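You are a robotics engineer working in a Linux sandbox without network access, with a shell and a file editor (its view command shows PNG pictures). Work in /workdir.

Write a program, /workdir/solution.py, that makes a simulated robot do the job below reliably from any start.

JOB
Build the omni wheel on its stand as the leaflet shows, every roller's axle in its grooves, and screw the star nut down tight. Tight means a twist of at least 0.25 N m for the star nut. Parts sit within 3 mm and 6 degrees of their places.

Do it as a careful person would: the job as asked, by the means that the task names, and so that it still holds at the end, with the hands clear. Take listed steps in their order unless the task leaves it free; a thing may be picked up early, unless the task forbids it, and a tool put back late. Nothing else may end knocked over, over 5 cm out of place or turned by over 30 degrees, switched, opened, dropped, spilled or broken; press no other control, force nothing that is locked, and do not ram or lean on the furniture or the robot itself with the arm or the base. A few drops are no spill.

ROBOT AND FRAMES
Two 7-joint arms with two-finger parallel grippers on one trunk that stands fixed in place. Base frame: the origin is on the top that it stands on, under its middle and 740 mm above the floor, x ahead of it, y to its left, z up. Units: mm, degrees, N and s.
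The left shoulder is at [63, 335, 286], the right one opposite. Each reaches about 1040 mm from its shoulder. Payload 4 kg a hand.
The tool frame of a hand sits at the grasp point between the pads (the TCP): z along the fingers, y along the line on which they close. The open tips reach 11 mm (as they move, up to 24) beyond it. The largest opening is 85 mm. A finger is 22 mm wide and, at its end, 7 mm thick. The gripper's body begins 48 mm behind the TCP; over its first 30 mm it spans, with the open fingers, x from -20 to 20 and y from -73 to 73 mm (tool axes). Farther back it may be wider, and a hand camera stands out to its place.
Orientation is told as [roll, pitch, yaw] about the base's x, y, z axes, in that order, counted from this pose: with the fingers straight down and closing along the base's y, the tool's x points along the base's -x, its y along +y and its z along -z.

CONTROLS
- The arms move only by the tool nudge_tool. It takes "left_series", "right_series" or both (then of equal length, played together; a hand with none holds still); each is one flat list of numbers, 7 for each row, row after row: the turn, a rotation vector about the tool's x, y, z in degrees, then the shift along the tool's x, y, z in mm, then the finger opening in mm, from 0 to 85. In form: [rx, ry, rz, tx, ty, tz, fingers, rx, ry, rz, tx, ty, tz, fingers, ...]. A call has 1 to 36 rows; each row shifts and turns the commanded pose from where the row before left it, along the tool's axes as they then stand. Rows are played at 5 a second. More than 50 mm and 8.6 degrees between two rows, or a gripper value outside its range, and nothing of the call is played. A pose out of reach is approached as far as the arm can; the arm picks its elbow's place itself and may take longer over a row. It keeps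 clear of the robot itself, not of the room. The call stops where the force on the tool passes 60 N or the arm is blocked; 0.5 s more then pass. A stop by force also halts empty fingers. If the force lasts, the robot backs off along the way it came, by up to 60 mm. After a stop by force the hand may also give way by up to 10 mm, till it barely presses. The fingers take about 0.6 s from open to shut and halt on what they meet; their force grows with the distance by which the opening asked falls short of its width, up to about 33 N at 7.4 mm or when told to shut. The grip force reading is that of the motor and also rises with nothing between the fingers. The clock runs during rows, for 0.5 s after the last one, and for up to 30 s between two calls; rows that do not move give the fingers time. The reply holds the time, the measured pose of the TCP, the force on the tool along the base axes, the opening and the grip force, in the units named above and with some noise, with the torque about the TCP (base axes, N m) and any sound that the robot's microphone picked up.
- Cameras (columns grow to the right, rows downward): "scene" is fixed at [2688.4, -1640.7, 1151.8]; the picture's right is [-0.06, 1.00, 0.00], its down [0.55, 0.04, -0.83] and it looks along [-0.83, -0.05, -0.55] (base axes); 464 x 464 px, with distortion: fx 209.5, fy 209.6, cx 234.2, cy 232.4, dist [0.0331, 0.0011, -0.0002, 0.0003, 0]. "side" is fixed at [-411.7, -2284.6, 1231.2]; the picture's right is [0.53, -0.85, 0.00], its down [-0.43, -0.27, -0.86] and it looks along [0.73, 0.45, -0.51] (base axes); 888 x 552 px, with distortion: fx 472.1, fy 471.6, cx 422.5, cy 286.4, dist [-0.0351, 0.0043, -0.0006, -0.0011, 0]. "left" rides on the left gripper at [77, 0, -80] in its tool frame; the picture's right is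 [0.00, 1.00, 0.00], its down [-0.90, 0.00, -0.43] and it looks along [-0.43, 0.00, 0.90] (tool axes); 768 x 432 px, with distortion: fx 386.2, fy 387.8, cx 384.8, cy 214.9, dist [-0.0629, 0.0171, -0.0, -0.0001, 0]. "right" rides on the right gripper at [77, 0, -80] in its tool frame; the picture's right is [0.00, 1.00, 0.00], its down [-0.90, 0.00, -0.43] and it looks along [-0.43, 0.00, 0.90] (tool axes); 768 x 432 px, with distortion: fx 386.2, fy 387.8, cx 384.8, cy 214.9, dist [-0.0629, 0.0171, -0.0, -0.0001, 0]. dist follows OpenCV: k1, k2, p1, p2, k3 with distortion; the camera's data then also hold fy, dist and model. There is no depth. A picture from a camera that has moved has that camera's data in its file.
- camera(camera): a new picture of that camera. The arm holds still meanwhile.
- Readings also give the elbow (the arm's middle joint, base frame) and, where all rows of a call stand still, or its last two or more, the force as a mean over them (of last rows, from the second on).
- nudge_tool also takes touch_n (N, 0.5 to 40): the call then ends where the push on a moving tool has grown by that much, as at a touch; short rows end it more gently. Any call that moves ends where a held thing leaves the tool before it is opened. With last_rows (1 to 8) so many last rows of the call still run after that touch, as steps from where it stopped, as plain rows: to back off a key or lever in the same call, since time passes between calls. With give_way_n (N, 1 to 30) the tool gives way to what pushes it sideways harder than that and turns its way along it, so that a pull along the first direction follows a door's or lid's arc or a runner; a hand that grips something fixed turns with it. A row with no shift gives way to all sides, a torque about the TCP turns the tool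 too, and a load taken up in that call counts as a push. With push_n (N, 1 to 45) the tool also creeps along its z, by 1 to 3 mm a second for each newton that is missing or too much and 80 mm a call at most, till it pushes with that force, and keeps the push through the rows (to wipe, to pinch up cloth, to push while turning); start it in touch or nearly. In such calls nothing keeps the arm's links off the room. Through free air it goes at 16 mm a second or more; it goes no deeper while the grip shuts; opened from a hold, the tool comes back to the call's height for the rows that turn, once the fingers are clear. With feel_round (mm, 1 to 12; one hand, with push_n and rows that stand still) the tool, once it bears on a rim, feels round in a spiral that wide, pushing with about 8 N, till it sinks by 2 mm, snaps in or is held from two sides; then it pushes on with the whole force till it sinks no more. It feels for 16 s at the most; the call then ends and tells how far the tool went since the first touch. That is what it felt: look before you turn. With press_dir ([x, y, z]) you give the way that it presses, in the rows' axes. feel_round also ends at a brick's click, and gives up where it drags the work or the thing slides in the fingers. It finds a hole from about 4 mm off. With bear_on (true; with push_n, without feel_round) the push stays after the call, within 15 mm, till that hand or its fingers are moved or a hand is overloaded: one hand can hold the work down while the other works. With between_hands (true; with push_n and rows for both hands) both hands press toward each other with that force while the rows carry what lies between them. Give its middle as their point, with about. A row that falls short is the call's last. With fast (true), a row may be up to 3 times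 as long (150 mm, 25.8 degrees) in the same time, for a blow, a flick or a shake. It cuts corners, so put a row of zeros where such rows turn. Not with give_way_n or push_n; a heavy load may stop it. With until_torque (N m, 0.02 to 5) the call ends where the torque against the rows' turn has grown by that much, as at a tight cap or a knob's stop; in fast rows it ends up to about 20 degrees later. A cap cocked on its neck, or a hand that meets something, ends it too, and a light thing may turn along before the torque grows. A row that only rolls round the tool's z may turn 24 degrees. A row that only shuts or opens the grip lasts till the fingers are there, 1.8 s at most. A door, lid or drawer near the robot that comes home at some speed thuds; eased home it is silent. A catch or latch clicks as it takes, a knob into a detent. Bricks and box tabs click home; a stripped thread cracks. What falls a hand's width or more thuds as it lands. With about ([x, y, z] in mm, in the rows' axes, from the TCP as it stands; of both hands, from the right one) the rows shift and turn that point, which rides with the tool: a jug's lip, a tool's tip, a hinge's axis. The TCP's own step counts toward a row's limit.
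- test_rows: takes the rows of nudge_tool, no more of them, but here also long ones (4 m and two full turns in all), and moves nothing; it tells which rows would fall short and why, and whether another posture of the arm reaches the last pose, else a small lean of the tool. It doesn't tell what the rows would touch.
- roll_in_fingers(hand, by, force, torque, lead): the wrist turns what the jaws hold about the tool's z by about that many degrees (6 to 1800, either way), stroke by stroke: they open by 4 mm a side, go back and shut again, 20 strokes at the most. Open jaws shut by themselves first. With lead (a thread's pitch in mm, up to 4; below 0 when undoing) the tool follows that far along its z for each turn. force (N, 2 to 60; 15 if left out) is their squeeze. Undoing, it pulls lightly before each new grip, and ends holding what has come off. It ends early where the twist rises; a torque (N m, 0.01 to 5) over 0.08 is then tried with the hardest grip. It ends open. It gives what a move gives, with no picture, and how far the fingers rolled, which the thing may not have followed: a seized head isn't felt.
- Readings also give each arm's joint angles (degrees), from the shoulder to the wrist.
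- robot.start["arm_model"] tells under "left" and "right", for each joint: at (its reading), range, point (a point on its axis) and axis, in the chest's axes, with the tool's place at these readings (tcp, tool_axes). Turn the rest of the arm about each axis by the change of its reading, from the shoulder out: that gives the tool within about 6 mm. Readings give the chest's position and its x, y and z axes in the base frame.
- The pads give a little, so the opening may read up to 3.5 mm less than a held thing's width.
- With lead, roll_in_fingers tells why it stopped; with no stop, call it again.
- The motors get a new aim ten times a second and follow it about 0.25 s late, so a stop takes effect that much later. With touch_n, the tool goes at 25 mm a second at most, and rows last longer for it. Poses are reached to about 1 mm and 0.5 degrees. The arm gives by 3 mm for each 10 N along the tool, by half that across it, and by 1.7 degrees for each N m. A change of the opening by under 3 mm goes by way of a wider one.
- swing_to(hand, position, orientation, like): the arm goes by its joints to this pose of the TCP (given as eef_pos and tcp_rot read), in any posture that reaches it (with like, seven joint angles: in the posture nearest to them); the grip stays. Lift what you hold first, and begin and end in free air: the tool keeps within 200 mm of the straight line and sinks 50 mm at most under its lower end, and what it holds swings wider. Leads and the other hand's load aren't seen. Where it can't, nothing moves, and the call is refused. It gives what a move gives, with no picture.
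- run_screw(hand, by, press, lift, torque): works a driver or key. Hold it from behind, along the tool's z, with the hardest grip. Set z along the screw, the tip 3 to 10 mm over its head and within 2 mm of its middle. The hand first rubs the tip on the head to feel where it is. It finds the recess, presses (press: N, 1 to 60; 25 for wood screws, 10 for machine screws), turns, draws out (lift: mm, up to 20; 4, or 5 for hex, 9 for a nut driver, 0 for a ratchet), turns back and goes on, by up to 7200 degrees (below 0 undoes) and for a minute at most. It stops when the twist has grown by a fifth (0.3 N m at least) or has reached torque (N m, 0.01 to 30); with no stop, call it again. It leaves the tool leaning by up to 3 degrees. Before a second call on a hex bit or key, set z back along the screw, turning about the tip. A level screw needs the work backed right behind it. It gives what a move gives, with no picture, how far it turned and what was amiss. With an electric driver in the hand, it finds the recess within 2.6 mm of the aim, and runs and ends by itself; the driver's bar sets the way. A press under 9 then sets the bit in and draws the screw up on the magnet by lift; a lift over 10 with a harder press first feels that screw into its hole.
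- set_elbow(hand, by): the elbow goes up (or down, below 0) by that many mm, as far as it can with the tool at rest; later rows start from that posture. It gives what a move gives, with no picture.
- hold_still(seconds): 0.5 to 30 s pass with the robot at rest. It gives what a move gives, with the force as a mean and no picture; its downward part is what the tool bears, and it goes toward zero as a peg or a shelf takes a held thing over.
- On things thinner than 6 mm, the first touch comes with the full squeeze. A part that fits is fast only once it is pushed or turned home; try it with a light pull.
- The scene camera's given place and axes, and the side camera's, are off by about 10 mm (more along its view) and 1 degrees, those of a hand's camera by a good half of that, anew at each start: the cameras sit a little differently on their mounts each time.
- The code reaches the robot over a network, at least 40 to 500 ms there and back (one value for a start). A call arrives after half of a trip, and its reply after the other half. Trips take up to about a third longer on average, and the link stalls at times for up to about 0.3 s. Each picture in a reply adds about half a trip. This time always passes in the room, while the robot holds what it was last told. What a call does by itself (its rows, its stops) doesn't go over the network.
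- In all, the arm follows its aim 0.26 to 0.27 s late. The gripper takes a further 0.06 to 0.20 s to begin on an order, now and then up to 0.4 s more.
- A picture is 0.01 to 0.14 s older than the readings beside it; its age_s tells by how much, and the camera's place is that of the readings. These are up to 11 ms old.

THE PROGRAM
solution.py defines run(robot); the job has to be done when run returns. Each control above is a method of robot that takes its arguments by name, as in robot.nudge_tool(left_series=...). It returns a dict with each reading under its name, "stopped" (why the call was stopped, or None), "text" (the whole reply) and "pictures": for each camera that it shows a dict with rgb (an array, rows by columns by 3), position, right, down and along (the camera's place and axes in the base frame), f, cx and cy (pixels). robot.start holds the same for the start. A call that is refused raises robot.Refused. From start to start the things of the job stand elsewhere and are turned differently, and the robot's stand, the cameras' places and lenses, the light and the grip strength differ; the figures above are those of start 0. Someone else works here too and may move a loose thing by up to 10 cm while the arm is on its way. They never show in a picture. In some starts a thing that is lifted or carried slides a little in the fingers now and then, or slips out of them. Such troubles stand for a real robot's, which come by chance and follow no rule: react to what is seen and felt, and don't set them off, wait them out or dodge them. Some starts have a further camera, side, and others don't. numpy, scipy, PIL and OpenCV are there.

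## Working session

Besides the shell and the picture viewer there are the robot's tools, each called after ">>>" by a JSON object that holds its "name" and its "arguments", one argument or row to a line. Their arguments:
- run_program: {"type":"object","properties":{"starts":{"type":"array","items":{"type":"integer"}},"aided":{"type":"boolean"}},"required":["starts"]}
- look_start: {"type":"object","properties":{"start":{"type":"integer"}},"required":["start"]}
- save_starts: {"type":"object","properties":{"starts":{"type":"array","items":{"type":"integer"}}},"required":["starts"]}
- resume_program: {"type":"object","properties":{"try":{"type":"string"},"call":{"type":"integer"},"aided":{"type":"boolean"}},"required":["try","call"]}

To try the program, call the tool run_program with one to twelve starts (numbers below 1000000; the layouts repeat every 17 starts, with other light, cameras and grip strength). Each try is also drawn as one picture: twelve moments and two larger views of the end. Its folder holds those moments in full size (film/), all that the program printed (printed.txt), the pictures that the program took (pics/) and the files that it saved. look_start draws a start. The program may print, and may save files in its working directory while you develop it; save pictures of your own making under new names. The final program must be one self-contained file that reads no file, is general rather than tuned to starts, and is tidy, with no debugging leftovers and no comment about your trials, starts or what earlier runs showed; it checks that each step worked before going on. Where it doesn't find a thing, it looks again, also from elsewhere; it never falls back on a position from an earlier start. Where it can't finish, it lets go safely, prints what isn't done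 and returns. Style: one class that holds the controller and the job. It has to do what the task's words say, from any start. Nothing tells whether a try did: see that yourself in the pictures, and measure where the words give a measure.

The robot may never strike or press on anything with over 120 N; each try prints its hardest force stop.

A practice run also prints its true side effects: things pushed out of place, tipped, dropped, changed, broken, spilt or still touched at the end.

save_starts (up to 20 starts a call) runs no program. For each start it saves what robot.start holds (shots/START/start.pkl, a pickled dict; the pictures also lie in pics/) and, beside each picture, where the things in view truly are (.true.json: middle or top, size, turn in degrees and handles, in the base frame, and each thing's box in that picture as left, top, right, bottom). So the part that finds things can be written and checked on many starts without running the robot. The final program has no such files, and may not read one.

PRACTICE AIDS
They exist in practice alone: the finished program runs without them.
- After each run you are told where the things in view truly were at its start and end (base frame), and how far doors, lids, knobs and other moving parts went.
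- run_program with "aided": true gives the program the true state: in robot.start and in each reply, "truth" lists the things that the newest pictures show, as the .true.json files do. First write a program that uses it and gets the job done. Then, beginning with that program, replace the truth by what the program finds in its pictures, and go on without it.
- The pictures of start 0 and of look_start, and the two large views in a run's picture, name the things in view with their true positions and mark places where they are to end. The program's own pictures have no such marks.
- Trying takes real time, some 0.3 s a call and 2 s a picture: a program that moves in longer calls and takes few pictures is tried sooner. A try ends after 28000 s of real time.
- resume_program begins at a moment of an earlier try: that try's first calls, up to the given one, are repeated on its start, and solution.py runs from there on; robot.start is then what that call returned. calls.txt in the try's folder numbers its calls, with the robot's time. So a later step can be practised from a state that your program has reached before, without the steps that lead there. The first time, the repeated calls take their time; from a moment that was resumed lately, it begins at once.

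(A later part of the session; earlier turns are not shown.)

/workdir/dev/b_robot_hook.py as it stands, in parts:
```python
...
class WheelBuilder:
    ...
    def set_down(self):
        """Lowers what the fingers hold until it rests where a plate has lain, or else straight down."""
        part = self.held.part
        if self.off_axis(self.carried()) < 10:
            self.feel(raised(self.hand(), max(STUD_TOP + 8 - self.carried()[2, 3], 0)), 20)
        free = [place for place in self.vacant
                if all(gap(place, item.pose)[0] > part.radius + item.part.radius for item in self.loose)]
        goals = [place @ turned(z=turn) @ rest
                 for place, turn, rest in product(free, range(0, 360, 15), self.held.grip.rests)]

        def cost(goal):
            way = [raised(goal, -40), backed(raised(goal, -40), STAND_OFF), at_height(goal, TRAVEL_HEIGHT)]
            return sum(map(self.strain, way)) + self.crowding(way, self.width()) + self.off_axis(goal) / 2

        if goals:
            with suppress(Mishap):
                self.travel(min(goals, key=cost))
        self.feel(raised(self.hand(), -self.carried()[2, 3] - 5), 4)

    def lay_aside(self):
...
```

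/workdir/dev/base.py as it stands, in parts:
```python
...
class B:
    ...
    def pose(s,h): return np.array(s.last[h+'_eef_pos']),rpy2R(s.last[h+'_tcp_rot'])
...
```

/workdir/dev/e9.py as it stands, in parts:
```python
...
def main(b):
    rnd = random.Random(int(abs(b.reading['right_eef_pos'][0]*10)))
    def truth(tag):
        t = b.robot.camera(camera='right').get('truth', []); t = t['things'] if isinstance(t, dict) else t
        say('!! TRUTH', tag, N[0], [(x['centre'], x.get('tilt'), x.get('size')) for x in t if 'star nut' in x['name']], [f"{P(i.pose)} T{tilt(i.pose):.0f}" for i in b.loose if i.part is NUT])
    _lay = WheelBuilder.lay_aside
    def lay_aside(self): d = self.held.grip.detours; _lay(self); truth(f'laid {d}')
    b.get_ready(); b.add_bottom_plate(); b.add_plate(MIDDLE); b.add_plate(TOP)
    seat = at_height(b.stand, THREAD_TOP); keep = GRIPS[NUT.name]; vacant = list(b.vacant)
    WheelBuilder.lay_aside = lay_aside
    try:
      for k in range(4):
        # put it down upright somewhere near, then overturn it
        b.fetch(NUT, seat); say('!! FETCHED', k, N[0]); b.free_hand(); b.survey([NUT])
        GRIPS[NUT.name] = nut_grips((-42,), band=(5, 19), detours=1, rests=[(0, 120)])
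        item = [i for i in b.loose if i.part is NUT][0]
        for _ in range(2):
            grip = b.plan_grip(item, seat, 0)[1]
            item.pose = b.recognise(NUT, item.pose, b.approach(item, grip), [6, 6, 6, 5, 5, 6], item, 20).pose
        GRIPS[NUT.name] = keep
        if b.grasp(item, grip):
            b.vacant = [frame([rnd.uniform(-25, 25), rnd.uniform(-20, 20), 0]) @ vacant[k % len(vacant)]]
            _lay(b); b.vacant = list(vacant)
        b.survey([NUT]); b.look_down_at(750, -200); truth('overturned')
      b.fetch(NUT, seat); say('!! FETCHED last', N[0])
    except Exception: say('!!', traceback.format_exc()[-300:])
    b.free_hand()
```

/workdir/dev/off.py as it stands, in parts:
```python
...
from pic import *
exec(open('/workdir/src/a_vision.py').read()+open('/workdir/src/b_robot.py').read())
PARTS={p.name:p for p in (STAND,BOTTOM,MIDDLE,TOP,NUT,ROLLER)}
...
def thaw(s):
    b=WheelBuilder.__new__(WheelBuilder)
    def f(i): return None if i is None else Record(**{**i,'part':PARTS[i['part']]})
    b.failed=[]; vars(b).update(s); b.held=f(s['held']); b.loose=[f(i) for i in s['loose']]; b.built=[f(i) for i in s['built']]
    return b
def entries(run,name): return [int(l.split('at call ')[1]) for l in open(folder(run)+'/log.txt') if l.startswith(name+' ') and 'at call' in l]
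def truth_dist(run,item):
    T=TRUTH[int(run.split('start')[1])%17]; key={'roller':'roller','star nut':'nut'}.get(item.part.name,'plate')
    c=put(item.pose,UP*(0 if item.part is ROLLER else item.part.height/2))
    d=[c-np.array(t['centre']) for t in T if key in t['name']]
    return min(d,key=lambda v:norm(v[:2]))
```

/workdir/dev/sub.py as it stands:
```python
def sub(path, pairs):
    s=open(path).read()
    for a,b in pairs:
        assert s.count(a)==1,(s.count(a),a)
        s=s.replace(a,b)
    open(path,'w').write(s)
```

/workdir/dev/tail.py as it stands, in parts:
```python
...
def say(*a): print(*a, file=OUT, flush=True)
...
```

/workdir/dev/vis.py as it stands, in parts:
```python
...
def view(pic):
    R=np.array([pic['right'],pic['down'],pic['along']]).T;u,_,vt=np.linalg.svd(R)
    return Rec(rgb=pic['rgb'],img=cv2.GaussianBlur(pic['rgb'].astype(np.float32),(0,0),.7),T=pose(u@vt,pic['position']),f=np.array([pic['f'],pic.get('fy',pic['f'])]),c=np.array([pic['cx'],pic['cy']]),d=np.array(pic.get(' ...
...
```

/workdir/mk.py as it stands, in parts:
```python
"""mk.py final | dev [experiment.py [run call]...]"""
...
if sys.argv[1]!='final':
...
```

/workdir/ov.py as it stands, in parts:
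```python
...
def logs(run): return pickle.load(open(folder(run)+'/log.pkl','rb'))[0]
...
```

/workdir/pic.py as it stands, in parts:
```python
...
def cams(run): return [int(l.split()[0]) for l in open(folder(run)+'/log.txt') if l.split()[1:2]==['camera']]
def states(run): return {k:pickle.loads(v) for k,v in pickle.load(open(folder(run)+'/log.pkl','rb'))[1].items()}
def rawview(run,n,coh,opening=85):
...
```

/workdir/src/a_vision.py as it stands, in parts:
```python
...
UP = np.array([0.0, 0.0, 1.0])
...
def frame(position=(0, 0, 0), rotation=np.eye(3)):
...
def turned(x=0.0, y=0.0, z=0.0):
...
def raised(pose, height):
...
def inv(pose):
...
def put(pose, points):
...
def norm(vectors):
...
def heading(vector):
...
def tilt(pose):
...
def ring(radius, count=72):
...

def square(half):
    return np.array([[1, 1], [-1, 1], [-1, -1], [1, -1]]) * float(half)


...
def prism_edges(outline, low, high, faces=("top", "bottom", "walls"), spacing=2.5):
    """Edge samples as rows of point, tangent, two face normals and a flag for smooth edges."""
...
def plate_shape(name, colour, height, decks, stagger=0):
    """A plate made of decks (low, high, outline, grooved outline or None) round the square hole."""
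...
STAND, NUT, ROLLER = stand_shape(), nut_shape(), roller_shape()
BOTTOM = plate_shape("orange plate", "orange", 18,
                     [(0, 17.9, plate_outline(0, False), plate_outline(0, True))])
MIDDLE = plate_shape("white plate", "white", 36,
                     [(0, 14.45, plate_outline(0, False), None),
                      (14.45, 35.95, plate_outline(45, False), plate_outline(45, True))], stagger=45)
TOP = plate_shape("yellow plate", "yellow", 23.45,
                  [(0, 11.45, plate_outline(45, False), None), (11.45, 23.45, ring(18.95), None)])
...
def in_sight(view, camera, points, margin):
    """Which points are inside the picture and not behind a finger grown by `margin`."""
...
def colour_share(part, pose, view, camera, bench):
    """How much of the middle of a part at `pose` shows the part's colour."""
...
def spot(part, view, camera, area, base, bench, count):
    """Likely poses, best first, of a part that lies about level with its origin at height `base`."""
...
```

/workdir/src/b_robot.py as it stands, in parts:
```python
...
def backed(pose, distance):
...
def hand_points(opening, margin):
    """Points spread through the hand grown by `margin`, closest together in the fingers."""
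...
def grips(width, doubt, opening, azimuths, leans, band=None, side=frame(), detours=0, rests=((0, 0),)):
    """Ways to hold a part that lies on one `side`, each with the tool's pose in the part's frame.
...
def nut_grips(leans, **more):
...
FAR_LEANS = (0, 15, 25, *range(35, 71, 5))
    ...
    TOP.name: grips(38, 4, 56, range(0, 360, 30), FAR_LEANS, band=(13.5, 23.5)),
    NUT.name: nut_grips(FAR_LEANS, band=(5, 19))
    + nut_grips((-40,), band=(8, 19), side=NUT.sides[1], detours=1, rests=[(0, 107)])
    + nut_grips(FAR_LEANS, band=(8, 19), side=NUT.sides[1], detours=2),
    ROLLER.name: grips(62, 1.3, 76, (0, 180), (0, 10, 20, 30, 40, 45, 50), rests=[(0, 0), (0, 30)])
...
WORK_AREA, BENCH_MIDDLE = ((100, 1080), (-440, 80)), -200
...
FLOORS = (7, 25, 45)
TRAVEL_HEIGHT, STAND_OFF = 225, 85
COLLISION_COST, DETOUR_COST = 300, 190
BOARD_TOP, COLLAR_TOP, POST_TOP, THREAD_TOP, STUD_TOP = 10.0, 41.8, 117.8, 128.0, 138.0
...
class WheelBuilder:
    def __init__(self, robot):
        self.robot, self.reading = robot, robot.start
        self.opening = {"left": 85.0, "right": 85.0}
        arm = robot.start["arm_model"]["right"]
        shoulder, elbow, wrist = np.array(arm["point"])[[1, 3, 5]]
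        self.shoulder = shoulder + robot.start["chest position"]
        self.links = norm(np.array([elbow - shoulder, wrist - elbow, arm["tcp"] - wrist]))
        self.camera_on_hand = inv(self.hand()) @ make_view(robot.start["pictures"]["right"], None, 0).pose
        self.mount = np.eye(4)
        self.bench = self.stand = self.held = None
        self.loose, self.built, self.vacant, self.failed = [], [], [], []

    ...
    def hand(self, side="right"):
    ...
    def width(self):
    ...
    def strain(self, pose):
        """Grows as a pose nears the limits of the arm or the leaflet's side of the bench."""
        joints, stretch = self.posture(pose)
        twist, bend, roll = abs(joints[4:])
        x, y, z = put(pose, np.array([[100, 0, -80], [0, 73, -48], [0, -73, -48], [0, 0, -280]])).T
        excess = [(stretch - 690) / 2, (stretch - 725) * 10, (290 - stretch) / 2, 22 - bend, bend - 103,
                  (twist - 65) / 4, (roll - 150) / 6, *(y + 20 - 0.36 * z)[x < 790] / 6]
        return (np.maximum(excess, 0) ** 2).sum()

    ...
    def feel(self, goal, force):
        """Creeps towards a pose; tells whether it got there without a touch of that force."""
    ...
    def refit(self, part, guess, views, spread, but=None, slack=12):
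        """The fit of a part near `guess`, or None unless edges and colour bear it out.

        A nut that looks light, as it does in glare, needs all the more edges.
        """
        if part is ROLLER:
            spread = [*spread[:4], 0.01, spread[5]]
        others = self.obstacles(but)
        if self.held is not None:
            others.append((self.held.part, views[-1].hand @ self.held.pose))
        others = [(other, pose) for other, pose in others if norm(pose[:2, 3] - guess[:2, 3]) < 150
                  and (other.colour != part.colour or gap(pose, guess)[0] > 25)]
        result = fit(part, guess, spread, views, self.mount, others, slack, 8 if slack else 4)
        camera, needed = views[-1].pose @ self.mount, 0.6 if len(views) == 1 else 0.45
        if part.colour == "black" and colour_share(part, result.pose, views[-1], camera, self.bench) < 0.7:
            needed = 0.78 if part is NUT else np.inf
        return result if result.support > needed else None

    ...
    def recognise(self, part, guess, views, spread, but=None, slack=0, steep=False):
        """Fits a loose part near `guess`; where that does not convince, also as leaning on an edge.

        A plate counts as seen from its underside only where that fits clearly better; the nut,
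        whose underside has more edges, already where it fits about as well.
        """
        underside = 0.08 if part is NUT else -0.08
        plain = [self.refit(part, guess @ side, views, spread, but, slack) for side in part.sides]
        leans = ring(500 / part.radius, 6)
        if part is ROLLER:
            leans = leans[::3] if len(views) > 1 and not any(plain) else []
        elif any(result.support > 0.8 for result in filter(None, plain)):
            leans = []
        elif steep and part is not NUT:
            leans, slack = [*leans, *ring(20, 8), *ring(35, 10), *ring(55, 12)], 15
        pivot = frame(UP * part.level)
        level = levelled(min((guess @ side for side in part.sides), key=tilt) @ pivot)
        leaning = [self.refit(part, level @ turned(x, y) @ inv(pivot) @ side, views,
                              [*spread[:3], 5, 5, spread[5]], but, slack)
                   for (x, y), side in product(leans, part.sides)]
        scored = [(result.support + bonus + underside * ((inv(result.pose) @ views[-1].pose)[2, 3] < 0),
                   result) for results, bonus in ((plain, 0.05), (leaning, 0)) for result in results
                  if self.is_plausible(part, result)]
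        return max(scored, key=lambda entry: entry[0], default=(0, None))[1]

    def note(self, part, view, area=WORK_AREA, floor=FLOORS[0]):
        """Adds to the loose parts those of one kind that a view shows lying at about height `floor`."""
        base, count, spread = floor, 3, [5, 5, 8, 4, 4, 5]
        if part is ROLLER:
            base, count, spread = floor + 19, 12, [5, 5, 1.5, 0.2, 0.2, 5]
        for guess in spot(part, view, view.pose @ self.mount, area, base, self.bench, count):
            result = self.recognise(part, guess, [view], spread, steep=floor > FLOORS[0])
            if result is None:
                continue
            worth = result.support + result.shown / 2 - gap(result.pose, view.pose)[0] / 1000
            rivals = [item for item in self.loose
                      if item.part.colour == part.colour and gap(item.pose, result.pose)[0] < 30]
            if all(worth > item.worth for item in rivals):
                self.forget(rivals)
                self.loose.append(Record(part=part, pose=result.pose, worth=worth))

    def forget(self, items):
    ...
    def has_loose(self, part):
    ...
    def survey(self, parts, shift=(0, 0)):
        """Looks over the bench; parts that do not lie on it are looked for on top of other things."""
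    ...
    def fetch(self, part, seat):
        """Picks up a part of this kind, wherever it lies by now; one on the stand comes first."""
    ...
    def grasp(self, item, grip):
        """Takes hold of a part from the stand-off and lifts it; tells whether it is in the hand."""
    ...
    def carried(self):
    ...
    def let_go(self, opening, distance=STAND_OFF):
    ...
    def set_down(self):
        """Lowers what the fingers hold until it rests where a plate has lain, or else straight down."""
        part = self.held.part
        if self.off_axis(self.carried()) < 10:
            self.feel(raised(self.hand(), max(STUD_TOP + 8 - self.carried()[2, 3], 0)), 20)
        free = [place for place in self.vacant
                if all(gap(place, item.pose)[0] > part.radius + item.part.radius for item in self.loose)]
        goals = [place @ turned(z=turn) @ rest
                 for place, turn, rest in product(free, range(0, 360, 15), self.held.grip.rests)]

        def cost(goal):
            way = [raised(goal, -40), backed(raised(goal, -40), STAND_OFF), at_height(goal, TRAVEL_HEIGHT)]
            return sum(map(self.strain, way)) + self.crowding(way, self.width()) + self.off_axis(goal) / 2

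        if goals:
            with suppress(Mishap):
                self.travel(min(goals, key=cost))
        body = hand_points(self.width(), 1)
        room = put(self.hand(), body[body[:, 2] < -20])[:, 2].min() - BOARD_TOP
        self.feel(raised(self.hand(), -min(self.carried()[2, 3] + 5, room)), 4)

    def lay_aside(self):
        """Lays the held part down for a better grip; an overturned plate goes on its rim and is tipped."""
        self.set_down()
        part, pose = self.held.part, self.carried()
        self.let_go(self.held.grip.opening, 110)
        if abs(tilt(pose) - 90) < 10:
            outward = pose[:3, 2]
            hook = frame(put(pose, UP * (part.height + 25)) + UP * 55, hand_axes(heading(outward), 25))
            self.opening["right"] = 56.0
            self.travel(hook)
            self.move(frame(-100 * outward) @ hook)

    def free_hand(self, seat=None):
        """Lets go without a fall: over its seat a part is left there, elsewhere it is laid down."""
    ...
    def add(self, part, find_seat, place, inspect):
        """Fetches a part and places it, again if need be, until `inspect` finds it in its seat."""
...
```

View /workdir/runs/034_start5/film.png

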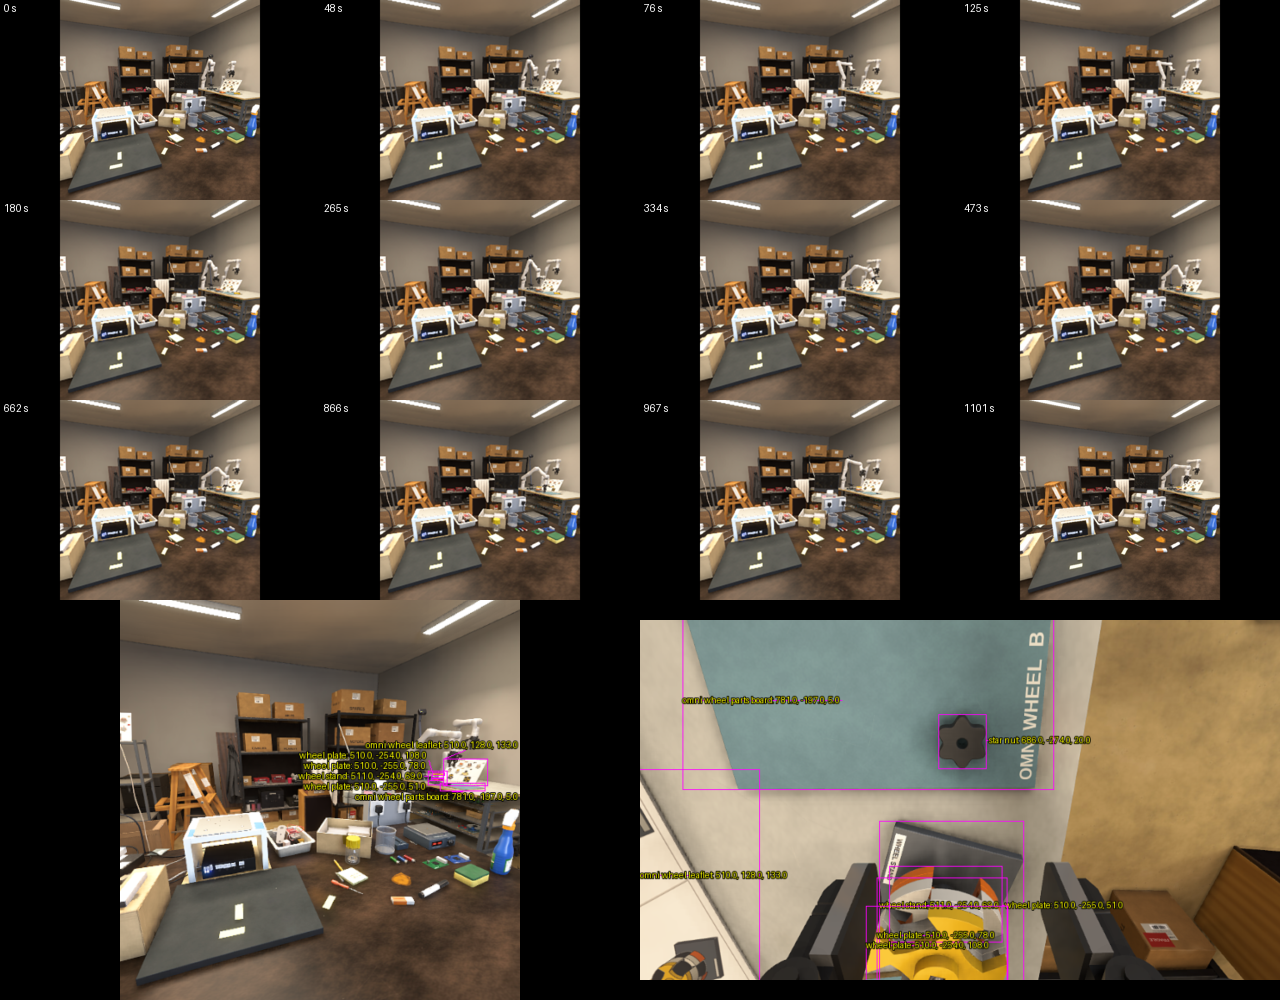

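```bash
cd /workdir && python3 - <<'E'
import sys; sys.path.insert(0,'dev')
from sub import sub
sub('src/b_robot.py',[
('''        body = hand_points(self.width(), 1)
        room = put(self.hand(), body[body[:, 2] < -20])[:, 2].min() - BOARD_TOP
        self.feel(raised(self.hand(), -min(self.carried()[2, 3] + 5, room)), 4)
''','''        self.feel(raised(self.hand(), -self.carried()[2, 3] - 5), 4)
'''),
('''[0, -73, -48], [0, 0, -280]])).T
''','''[0, -73, -48], [0, 0, -310]])).T
        towards_leaflet = (y + [20, 20, 20, 60] - 0.36 * z) / [6, 6, 6, 2]
'''),
("*(y + 20 - 0.36 * z)[x < 790] / 6]","*towards_leaflet[x < 790]]"),
("TRAVEL_HEIGHT, STAND_OFF = 225, 85","TRAVEL_HEIGHT, STAND_OFF, RETREAT = 225, 85, 110"),
("way = [raised(goal, -40), backed(raised(goal, -40), STAND_OFF), at_height","way = [raised(goal, -40), backed(raised(goal, -40), RETREAT), at_height"),
("self.let_go(self.held.grip.opening, 110)","self.let_go(self.held.grip.opening, RETREAT)"),
('''    NUT.name: nut_grips(FAR_LEANS, band=(5, 19))
''','''    NUT.name: nut_grips(FAR_LEANS, band=(5, 19))
    + grips(44.5, 3, 62, range(30, 360, 60), (55, 65), band=(6, 15), detours=1)
'''),
('''        leans = ring(500 / part.radius, 6)
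        if part is ROLLER:
            leans = leans[::3] if len(views) > 1 and not any(plain) else []
        elif any(result.support > 0.8 for result in filter(None, plain)):
            leans = []
        elif steep and part is not NUT:
            leans, slack = [*leans, *ring(20, 8), *ring(35, 10), *ring(55, 12)], 15
''','''        leans = leans_all_round(500 / part.radius, 6)
        if part is ROLLER:
            leans = leans[::3] if len(views) > 1 and not any(plain) else []
        elif any(result.support > 0.8 for result in filter(None, plain)):
            leans = []
        elif part is NUT and (steep or len(views) > 1):
            leans += [turned(z=turn) @ turned(x=90) for turn in range(0, 180, 15)]
        elif steep:
            leans += leans_all_round(20, 8) + leans_all_round(35, 10) + leans_all_round(55, 12)
'''),
('''        leaning = [self.refit(part, level @ turned(x, y) @ inv(pivot) @ side, views,
                              [*spread[:3], 5, 5, spread[5]], but, slack)
                   for (x, y), side in product(leans, part.sides)]
''','''        leaning = [self.refit(part, level @ lean @ inv(pivot) @ side, views, [*spread[:3], 5, 5, spread[5]],
                              but, 15 if steep else slack) for lean, side in product(leans, part.sides)]
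'''),
("also as leaning on an edge.","also as leaning or on its rim."),
])
sub('src/a_vision.py',[
('''def square(half):''','''def leans_all_round(angle, count):
    return [turned(x, y) for x, y in ring(angle, count)]


def square(half):''')])
E
cat dev/off.py | head -40
```

```text
import sys,time; sys.path.insert(0,'/workdir')
from pic import *
exec(open('/workdir/src/a_vision.py').read()+open('/workdir/src/b_robot.py').read())
PARTS={p.name:p for p in (STAND,BOTTOM,MIDDLE,TOP,NUT,ROLLER)}
np.set_printoptions(precision=1,suppress=True,linewidth=200)
TRUTH=pickle.load(open('/workdir/dev/truth.pkl','rb'))
def thaw(s):
    b=WheelBuilder.__new__(WheelBuilder)
    def f(i): return None if i is None else Record(**{**i,'part':PARTS[i['part']]})
    b.failed=[]; vars(b).update(s); b.held=f(s['held']); b.loose=[f(i) for i in s['loose']]; b.built=[f(i) for i in s['built']]
    return b
def entries(run,name): return [int(l.split('at call ')[1]) for l in open(folder(run)+'/log.txt') if l.startswith(name+' ') and 'at call' in l]
def truth_dist(run,item):
    T=TRUTH[int(run.split('start')[1])%17]; key={'roller':'roller','star nut':'nut'}.get(item.part.name,'plate')
    c=put(item.pose,UP*(0 if item.part is ROLLER else item.part.height/2))
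    d=[c-np.array(t['centre']) for t in T if key in t['name']]
    return min(d,key=lambda v:norm(v[:2]))
```

```bash
cd /workdir && grep -n "leans_all_round\|RETREAT\|towards_leaflet\|nut_grips\|44.5" src/*.py | cut -c1-150; ls runs/034_start2/pics | wc -l; cat > dev/o28.py <<'E'
import sys; sys.path.insert(0,'dev')
from off import *
for run,a in (('034_start2',225),('034_start3',308)):
    S=states(run); k=min(c for c in S if c>=a); s=S[k]
    print(run,k)
    for n in [c for c in cams(run) if c>a][:14]:
        b=thaw(s); b.forget([i for i in b.loose if i.part is NUT]); b.held=None
        v=rawview(run,n,s['camera_on_hand']); t=time.time()
        for fl in FLOORS:
            b.note(NUT,v,floor=fl)
            if b.has_loose(NUT): break
        print(n,v.hand[:3,3],fl,[(put(i.pose,UP*9.5),round(tilt(i.pose)),round(heading(i.pose[:3,2])),round(float(i.worth),2)) for i in b.loose if i.part is NUT],round(time.time()-t,1))
    seen=set()
    for e in logs(run):
        if e['part']=='star nut' and e['n']>a and e['first'][0]!=e['n'] and e['n'] not in seen:
            seen.add(e['n']); b=thaw(s); b.forget([i for i in b.loose if i.part is NUT]); b.held=None
            vs=[rawview(run,e['first'][0],s['camera_on_hand'],e['first'][2]),rawview(run,e['n'],s['camera_on_hand'],e['opening'])]
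            r=b.recognise(NUT,e['guess'],vs,[6,6,6,5,5,6],None,20)
            print(' two',e['n'],r and (put(r.pose,UP*9.5),round(tilt(r.pose)),round(heading(r.pose[:3,2])),round(float(r.support),2)))
E
python3 dev/o28.py | sed 's/array//g'
```

```text
src/a_vision.py:96:def leans_all_round(angle, count):
src/b_robot.py:70:def nut_grips(leans, **more):
src/b_robot.py:81:    NUT.name: nut_grips(FAR_LEANS, band=(5, 19))
src/b_robot.py:82:    + grips(44.5, 3, 62, range(30, 360, 60), (55, 65), band=(6, 15), detours=1)
src/b_robot.py:83:    + nut_grips((-40,), band=(8, 19), side=NUT.sides[1], detours=1, rests=[(0, 107)])
src/b_robot.py:84:    + nut_grips(FAR_LEANS, band=(8, 19), side=NUT.sides[1], detours=2),
src/b_robot.py:96:TRAVEL_HEIGHT, STAND_OFF, RETREAT = 225, 85, 110
src/b_robot.py:159:        towards_leaflet = (y + [20, 20, 20, 60] - 0.36 * z) / [6, 6, 6, 2]
src/b_robot.py:161:                  (twist - 65) / 4, (roll - 150) / 6, *towards_leaflet[x < 790]]
src/b_robot.py:315:        leans = leans_all_round(500 / part.radius, 6)
src/b_robot.py:323:            leans += leans_all_round(20, 8) + leans_all_round(35, 10) + leans_all_round(55, 12)
src/b_robot.py:603:            way = [raised(goal, -40), backed(raised(goal, -40), RETREAT), at_height(goal, TRAVEL_HEIGHT)]
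src/b_robot.py:615:        self.let_go(self.held.grip.opening, RETREAT)
124
034_start2 225
229 [ 526.7 -199.6  336. ] 25 [(([634.2,  45.6,  37.9]), 89, -17, 0.64)] 4.8
232 [ 727.2 -199.9  336.5] 25 [(([ 585.1, -171.7,   43.4]), 85, 93, 0.64)] 5.7
235 [ 237.3 -209.3  335.9] 25 [(([ 470.1, -248.5,   51.4]), 92, 88, 0.73)] 7.0
238 [ 527.2 -198.6  336.2] 25 [(([635. ,  47.4,  37.1]), 89, -17, 0.61)] 5.1
241 [ 726.6 -199.5  335.9] 25 [(([ 596.3, -103.4,   39.7]), 66, -173, 0.58)] 6.1
244 [ 237.4 -208.7  336.3] 25 [(([ 471. , -244.5,   49. ]), 85, -96, 0.71)] 6.6
247 [ 567.  -109.7  336.2] 25 [(([632.1,  40.4,  38.6]), 90, -15, 0.7)] 4.4
250 [ 709.1 -108.9  326.2] 45 [] 9.5
253 [ 278.  -120.5  335.9] 25 [(([ 490. , -243.6,   27.4]), 90, 107, 0.85)] 5.4
256 [ 496.9 -270.   336.1] 25 [(([635.5,  48.8,  38.5]), 88, -18, 0.58)] 4.0
259 [ 697.4 -269.5  336.1] 45 [(([ 529.4, -173.3,   62. ]), 81, 102, 0.53), (([ 591.5, -175.5,   62.9]), 98, -90, 0.6)] 8.4
262 [ 206.7 -279.4  335.6] 45 [(([ 181.9, -308.6,   61.3]), 94, 36, 0.7)] 12.6
034_start3 308
314 [ 527.3 -199.7  335.8] 7 [(([671.5, -61.9,  20.3]), 23, 58, 0.57)] 1.5
317 [ 727.2 -199.8  336. ] 7 [(([684.2, -54.5,  22.3]), 170, -83, 0.62)] 1.4
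320 [ 237.1 -208.3  335.4] 25 [(([ 285.8, -101.1,   41.9]), 96, -70, 0.66)] 5.2
323 [ 717.2 -198.7  336.1] 25 [(([685.2, -56.7,  32.3]), 92, -67, 0.86)] 4.8
324 [ 717.2 -198.8  336.2] 7 [(([684.2, -55.4,  15.3]), 13, 107, 0.58), (([ 532.9, -223.2,    6.6]), 22, 16, 0.44)] 1.4
327 [685.  -10.4 135.5] 45 [] 6.6
329 [677.9 -76.7 120.7] 25 [(([686.3, -48.4,  43.5]), 86, -63, 0.9)] 3.9
333 [ 526.8 -198.1  335.4] 25 [(([667.5, -68.3,  35.1]), 89, 35, 0.61)] 4.9
336 [ 726.9 -198.4  335.3] 25 [(([685.6, -56.6,  32. ]), 92, -68, 0.9), (([ 570.8, -329.1,   42.7]), 99, 108, 0.48)] 4.5
339 [ 238.  -208.6  335.6] 25 [(([344.7,  61. ,  38.2]), 94, -156, 0.57)] 5.3
342 [ 591.8 -101.8  126.3] 25 [(([545.4,  41.8,  17.1]), 24, 101, 1.0)] 4.3
344 [ 673.5 -136.1  105.6] 7 [(([539.2,  52.3,  19.9]), 16, 100, 0.78), (([570.6,  69.3,  15.1]), 24, 154, 0.75)] 1.2
348 [608.  -12.3 117.6] 45 [] 4.6
350 [521.7   1.4 108.6] 45 [] 6.3
 two 329 (([683.1, -53.1,  19.8]), 91, -68, 0.82)
 two 344 (([682.9, -54. ,  20. ]), 89, -68, 0.83)
 two 350 (([533.9,  75.1,   5.2]), 80, 105, 0.49)
 two 356 None
 two 371 (([683.5, -53.1,  19.9]), 90, -68, 0.81)
 two 386 (([683. , -53.8,  20. ]), 88, -67, 0.86)
 two 392 None
```

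```bash
cd /workdir && cat > dev/o29.py <<'E'
import sys; sys.path.insert(0,'dev')
from off import *
import copy
DARK=copy.copy(NUT); D8=copy.copy(NUT); D8.core=8
RIM=copy.copy(NUT); RIM.core=8; RIM.period=180; RIM.outline=prism_edges(ring(1,24)*[22,10],0,0,("top",),1.0)
for run,a,T in (('034_start2',225,(494,-246)),('034_start3',308,(684,-54))):
    S=states(run); k=min(c for c in S if c>=a); s=S[k]; b=thaw(s)
    for n in [c for c in cams(run) if c>a][:24]:
        v=rawview(run,n,s['camera_on_hand'])
        if v.hand[2,3]<300 or not in_sight(v,v.pose,np.array([[*T,20.]]),5)[0]: continue
        out=[]
        for p,base in ((NUT,7),(NUT,25),(DARK,7),(DARK,25),(D8,7),(D8,25),(RIM,7),(ROLLER,25)):
            g=spot(p,v,v.pose@b.mount,WORK_AREA,base,b.bench,20); d=[norm(x[:2,3]-T) for x in g]
            i=[k for k,x in enumerate(d) if x<20]; out.append(f'{i[0]:2d}/{d[i[0]]:2.0f}' if i else '  -  ')
        print(n,*out,sep='  ')
E
python3 dev/o29.py; S=0.7 python3 pic.py 034_start2 229 232 247 256
```

```text
229   6/10   6/ 3   4/10   4/ 3   4/10   4/ 3   0/ 1   4/ 4
235   0/18    -     0/18    -     0/18    -     0/12   8/17
238   5/ 4   3/ 3   4/ 4   3/ 3   4/ 4   3/ 3   0/ 1   4/ 4
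244   0/18    -     0/18    -     0/18    -     0/13   8/14
253   2/ 8   0/19   1/ 8   0/19   1/ 8   0/19   3/11   6/ 5
256   4/ 3   6/ 1   2/ 3   4/ 1   2/ 3   4/ 1   0/ 1   0/ 3
314   1/10   1/17   1/10   1/17   0/10   1/17   0/10   3/ 4
333   1/12   2/17   1/12   2/17   1/12   2/17   0/10   3/ 4
360   0/ 8   0/11   0/ 8   0/11   0/ 8   0/11   0/ 2   1/ 5
363   0/ 7   0/ 4   0/ 7   0/ 4   0/ 7   0/ 4   0/ 1   0/ 4
375   1/18    -     0/18  10/12   0/18  13/12   0/10   5/ 3
378   0/ 0   0/ 9   0/ 0   0/ 9   0/ 0   0/ 9   2/10   0/ 2
```

View /workdir/view/a.png

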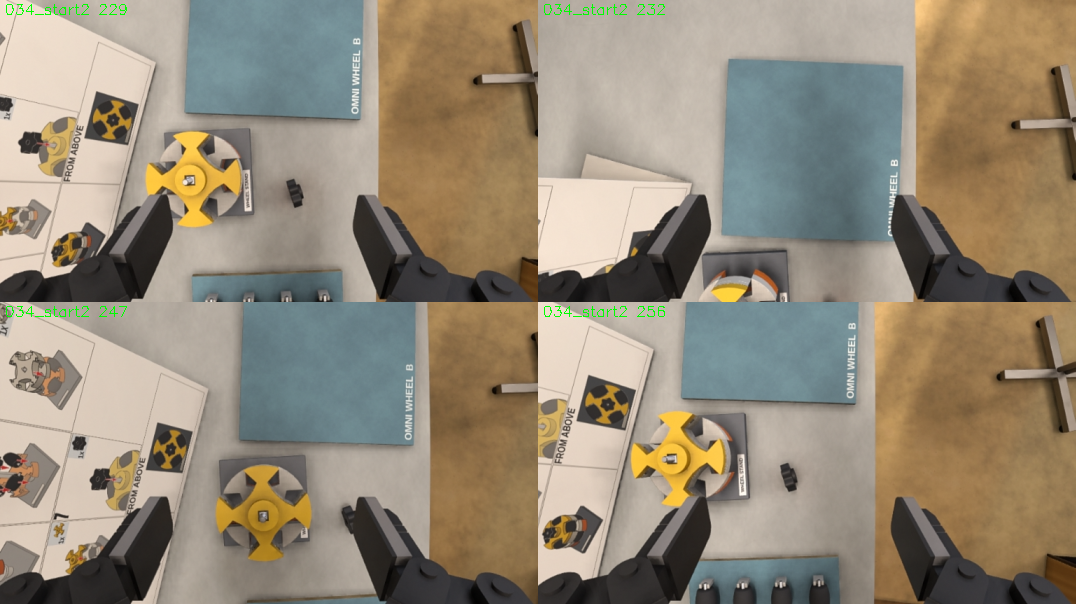

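```bash
cd /workdir && python3 - <<'E'
import sys; sys.path.insert(0,'dev')
from sub import sub
sub('src/b_robot.py',[
('''        leans = leans_all_round(500 / part.radius, 6)
''','''        leans = ring(500 / part.radius, 6)
'''),
('''        elif part is NUT and (steep or len(views) > 1):
            leans += [turned(z=turn) @ turned(x=90) for turn in range(0, 180, 15)]
        elif steep:
            leans += leans_all_round(20, 8) + leans_all_round(35, 10) + leans_all_round(55, 12)
''','''        elif steep and part is not NUT:
            leans, slack = [*leans, *ring(20, 8), *ring(35, 10), *ring(55, 12)], 15
'''),
('''        leaning = [self.refit(part, level @ lean @ inv(pivot) @ side, views, [*spread[:3], 5, 5, spread[5]],
                              but, 15 if steep else slack) for lean, side in product(leans, part.sides)]
''','''        leaning = [self.refit(part, level @ turned(x, y) @ inv(pivot) @ side, views,
                              [*spread[:3], 5, 5, spread[5]], but, slack)
                   for (x, y), side in product(leans, part.sides)]
'''),
("also as leaning or on its rim.","also as leaning on an edge."),
("A nut that looks light, as it does in glare, needs all the more edges.","A nut that stands on its rim, or looks light as it does in glare, needs all the more edges."),
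('''        if part.colour == "black" and colour_share(''','''        if part is NUT and abs(tilt(result.pose) - 90) < 30:
            needed += 0.2
        if part.colour == "black" and colour_share('''),
('''        for guess in spot(part, view, view.pose @ self.mount, area, base, self.bench, count):
            result = self.recognise(part, guess, [view], spread, steep''','''        where = view, view.pose @ self.mount, area, base, self.bench, count
        on_rim = [pose @ NUT_ON_RIM.nut for pose in spot(NUT_ON_RIM, *where)] if part is NUT else []
        for guess in spot(part, *where) + on_rim:
            result = self.recognise(part, guess, [view], spread, steep'''),
])
sub('src/a_vision.py',[
('''def leans_all_round(angle, count):
    return [turned(x, y) for x, y in ring(angle, count)]


''',''),
('''BOTTOM = plate_shape(''','''NUT_ON_RIM = Record(outline=prism_edges(ring(1, 24) * [22, 10], 0, 0, ("top",), 1.0), level=17, colour="black",
                    period=180, core=8, radius=23, nut=frame([0, 11, 17]) @ turned(x=90))
BOTTOM = plate_shape('''),
])
E
cat > dev/o30.py <<'E'
import sys; sys.path.insert(0,'dev')
from off import *
from multiprocessing import Pool
def one(run):
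    S=states(run); a=entries(run,'survey')[0]; s=S[a]; b=thaw(s)
    vs=[rawview(run,n,s['camera_on_hand']) for n in [c for c in cams(run) if c>a][:3]]
    b.look_down_at=lambda x,y: vs.pop(0)
    b.survey([BOTTOM,MIDDLE,TOP,NUT,ROLLER])
    return f"{run[4:]} R{sum(i.part is ROLLER for i in b.loose)} "+' '.join(f"{truth_dist(run,i)} T{tilt(i.pose):.0f} w{i.worth:.2f}" for i in b.loose if i.part is NUT)
runs=sorted(os.path.basename(d) for d in glob.glob('runs/03[23]_*'))
with Pool(4) as p: print('\n'.join(p.map(one,runs)))
E
python3 dev/o28.py | sed 's/array//g'; python3 dev/o30.py
```

```text
034_start2 225
229 [ 526.7 -199.6  336. ] 7 [(([ 497.2, -243.7,   36.3]), 92, 108, 0.97)] 2.1
232 [ 727.2 -199.9  336.5] 45 [] 8.4
235 [ 237.3 -209.3  335.9] 45 [] 10.5
238 [ 527.2 -198.6  336.2] 7 [(([ 497.6, -243.4,   37. ]), 91, 109, 0.97)] 2.4
241 [ 726.6 -199.5  335.9] 45 [] 8.9
244 [ 237.4 -208.7  336.3] 7 [(([ 489. , -240.2,    4.1]), 25, -162, 0.57)] 3.3
247 [ 567.  -109.7  336.2] 45 [] 8.1
250 [ 709.1 -108.9  326.2] 45 [] 8.6
253 [ 278.  -120.5  335.9] 45 [] 10.5
256 [ 496.9 -270.   336.1] 7 [(([ 494.5, -246.7,   30.3]), 89, 108, 0.9)] 2.2
259 [ 697.4 -269.5  336.1] 45 [] 8.1
262 [ 206.7 -279.4  335.6] 7 [(([ 444. , -118.3,   13.4]), 21, 57, 0.53)] 3.7
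034_start3 308
314 [ 527.3 -199.7  335.8] 7 [(([671.5, -61.9,  20.3]), 23, 58, 0.57)] 2.9
317 [ 727.2 -199.8  336. ] 7 [(([684.2, -54.5,  22.3]), 170, -83, 0.62)] 2.8
320 [ 237.1 -208.3  335.4] 45 [] 11.0
323 [ 717.2 -198.7  336.1] 25 [(([685.2, -56.7,  32.2]), 92, -68, 0.86)] 5.2
324 [ 717.2 -198.8  336.2] 7 [(([684.2, -55.4,  15.3]), 13, 107, 0.58), (([ 532.9, -223.2,    6.6]), 22, 16, 0.44)] 2.9
327 [685.  -10.4 135.5] 45 [] 6.4
329 [677.9 -76.7 120.7] 45 [] 5.4
333 [ 526.8 -198.1  335.4] 45 [] 8.2
336 [ 726.9 -198.4  335.3] 25 [(([685.6, -56.6,  31.9]), 92, -68, 0.89)] 4.9
339 [ 238.  -208.6  335.6] 45 [] 10.9
342 [ 591.8 -101.8  126.3] 25 [(([538.9,  20.5,  36.3]), 21, 106, 0.94)] 4.9
344 [ 673.5 -136.1  105.6] 7 [(([539.2,  52.3,  19.9]), 16, 100, 0.78), (([570.6,  69.3,  15.1]), 24, 154, 0.75)] 2.2
348 [608.  -12.3 117.6] 45 [] 4.7
350 [521.7   1.4 108.6] 45 [] 5.7
 two 329 None
 two 344 None
 two 350 None
 two 356 None
 two 371 None
 two 386 None
 two 392 None
start87 R8 [ 0.1 -0.9 -3.9] T3 w0.85
start88 R8 [ 0.4  0.2 -2.1] T2 w0.89
start90 R8 [-0.4  0.1 -0.7] T2 w0.89
start91 R8 [ 0.7  1.8 11.2] T1 w1.07
start92 R9 [ 0.2  1.3 -2.9] T3 w0.93
start93 R8 [ 0.4  0.7 -0.3] T2 w0.96
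start94 R8 [ 0.8  0.8 -2.4] T10 w0.91 [-623.9  267.8   19.8] T84 w0.74
start95 R8 [-253.9   64.7    3.5] T90 w0.89 [ 0.2  0.  -5.4] T2 w0.91
start96 R8 [-1.4  2.3  9.5] T2 w1.05
start97 R8 [ 0.2 -1.6 -4. ] T2 w0.87
start98 R8 [-272.6  161.9    5.2] T86 w0.71 [ 0.2 -0.7 -1.8] T1 w0.92
start99 R8 [ 0.6  0.4 -2.5] T4 w0.94
start100 R8 [ 0.8  3.2 11.3] T2 w1.05
start101 R8 [ 0.4  0.5 -0.1] T2 w0.89
start102 R8 [0.7 2.3 8. ] T6 w0.92
start103 R8 [-1.5  0.4 -0.6] T23 w0.69
start104 R7 [-0.6 -0.5 -2.4] T3 w0.95
start105 R8 [-0.6  0.6 -0.3] T2 w0.95
start106 R8 [-0.1  0.1 -0.2] T12 w0.87
start107 R8 [ 0.4 -0.3 -2. ] T1 w0.90
start108 R8 [0.9 2.  9.7] T1 w1.07
start109 R8 [0.1 0.3 0.2] T1 w0.93
start110 R8 [-0.5  1.   0.6] T3 w0.97
start111 R8 [ 0.5  1.6 -2.1] T11 w0.91
```

```bash
cd /workdir && python3 - <<'E'
import sys; sys.path.insert(0,'dev')
from sub import sub
sub('src/b_robot.py',[
('''        leans = ring(500 / part.radius, 6)
''','''        leans = leans_all_round(500 / part.radius, 6)
'''),
('''        elif steep and part is not NUT:
            leans, slack = [*leans, *ring(20, 8), *ring(35, 10), *ring(55, 12)], 15
''','''        elif part is NUT and (steep or len(views) > 1):
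            leans += [turned(z=turn) @ turned(x=90) for turn in range(0, 180, 15)]
        elif steep:
            leans += leans_all_round(20, 8) + leans_all_round(35, 10) + leans_all_round(55, 12)
'''),
('''        leaning = [self.refit(part, level @ turned(x, y) @ inv(pivot) @ side, views,
                              [*spread[:3], 5, 5, spread[5]], but, slack)
                   for (x, y), side in product(leans, part.sides)]
''','''        leaning = [self.refit(part, level @ lean @ inv(pivot) @ side, views, [*spread[:3], 5, 5, spread[5]],
                              but, 15 if steep else slack) for lean, side in product(leans, part.sides)]
'''),
("also as leaning on an edge.","also as leaning or on its rim."),
('''        where = view, view.pose @ self.mount, area, base, self.bench, count
        on_rim = [pose @ NUT_ON_RIM.nut for pose in spot(NUT_ON_RIM, *where)] if part is NUT else []
        for guess in spot(part, *where) + on_rim:
            result = self.recognise(part, guess, [view], spread, steep=floor > FLOORS[0])
''','''        steep, where = floor > FLOORS[0], (view, view.pose @ self.mount, area, base, self.bench, count)
        for guess in spot(part, *where) + (spot(NUT_ON_RIM, *where) if steep and part is NUT else []):
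            result = self.recognise(part, guess, [view], spread, steep=steep)
'''),
])
sub('src/a_vision.py',[
('''def square(half):''','''def leans_all_round(angle, count):
    return [turned(x, y) for x, y in ring(angle, count)]


def square(half):'''),
('''NUT_ON_RIM = Record(outline=prism_edges(ring(1, 24) * [22, 10], 0, 0, ("top",), 1.0), level=17, colour="black",
                    period=180, core=8, radius=23, nut=frame([0, 11, 17]) @ turned(x=90))
''','''NUT_ON_RIM = Record(outline=prism_edges(ring(1, 24) * [22, 10], 0, 0, ("top",), 1.0), level=0,
                    colour="black", period=180, core=8, radius=23)
'''),
])
E
python3 dev/o28.py | sed 's/array//g' | grep -v '\[\] '
python3 - <<'E'
import sys; sys.path.insert(0,'/workdir/dev')
from sub import sub
sub('/workdir/dev/e9.py',[("rests=[(0, 120)])","rests=[(0, (92, 116)[(k + odd) % 2])])"),("    try:\n      for k in range(4):","    odd = rnd.randrange(2)\n    try:\n      for k in range(4):"),
("        if b.grasp(item, grip):\n            b.vacant","        with suppress(Mishap):\n          if b.grasp(item, grip):\n            b.vacant"),
("            _lay(b); b.vacant = list(vacant)\n","            b.set_down(); b.let_go(58, 110)\n        b.vacant = list(vacant); b.free_hand()\n"),
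("b.fetch(NUT, seat); say('!! FETCHED', k, N[0]); b.free_hand(); b.survey([NUT])","with suppress(Mishap): b.fetch(NUT, seat); say('!! FETCHED', k, N[0])\n        b.free_hand(); b.survey([NUT])"),
(", x.get('size')","")])
E
python3 mk.py dev dev/e9.py
```

```text
034_start2 225
229 [ 526.7 -199.6  336. ] 25 [(([ 497.3, -243.1,   47. ]), 91, 108, 1.0)] 8.6
238 [ 527.2 -198.6  336.2] 25 [(([ 499.5, -236.6,   53.3]), 87, -71, 1.01)] 9.2
253 [ 278.  -120.5  335.9] 25 [(([ 490. , -243.6,   27.4]), 90, 107, 0.85)] 10.9
256 [ 496.9 -270.   336.1] 25 [(([ 495. , -247.3,   40.9]), 89, 108, 0.9)] 8.5
034_start3 308
314 [ 527.3 -199.7  335.8] 7 [(([671.5, -61.9,  20.3]), 23, 58, 0.57)] 1.7
317 [ 727.2 -199.8  336. ] 7 [(([684.2, -54.5,  22.3]), 170, -83, 0.62)] 1.5
323 [ 717.2 -198.7  336.1] 25 [(([685.2, -56.7,  32.3]), 92, -67, 0.86)] 9.0
324 [ 717.2 -198.8  336.2] 7 [(([684.2, -55.4,  15.3]), 13, 107, 0.58), (([ 532.9, -223.2,    6.6]), 22, 16, 0.44)] 1.4
327 [685.  -10.4 135.5] 25 [(([683.2, -52.2,  21.7]), 90, -68, 1.07)] 7.7
333 [ 526.8 -198.1  335.4] 25 [(([671. , -65.5,  27.5]), 26, 79, 0.57)] 10.1
336 [ 726.9 -198.4  335.3] 25 [(([685.6, -56.6,  32. ]), 92, -68, 0.9)] 8.6
342 [ 591.8 -101.8  126.3] 25 [(([545.4,  41.8,  17.1]), 24, 101, 1.0)] 8.3
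344 [ 673.5 -136.1  105.6] 7 [(([539.2,  52.3,  19.9]), 16, 100, 0.78), (([570.6,  69.3,  15.1]), 24, 154, 0.75)] 1.2
 two 329 (([683.1, -53.1,  19.8]), 91, -68, 0.82)
 two 344 (([682.9, -54. ,  20. ]), 89, -68, 0.83)
 two 350 None
 two 356 None
 two 371 (([683.5, -53.1,  19.9]), 90, -68, 0.81)
 two 386 (([683. , -53.8,  20. ]), 88, -67, 0.86)
 two 392 None
```

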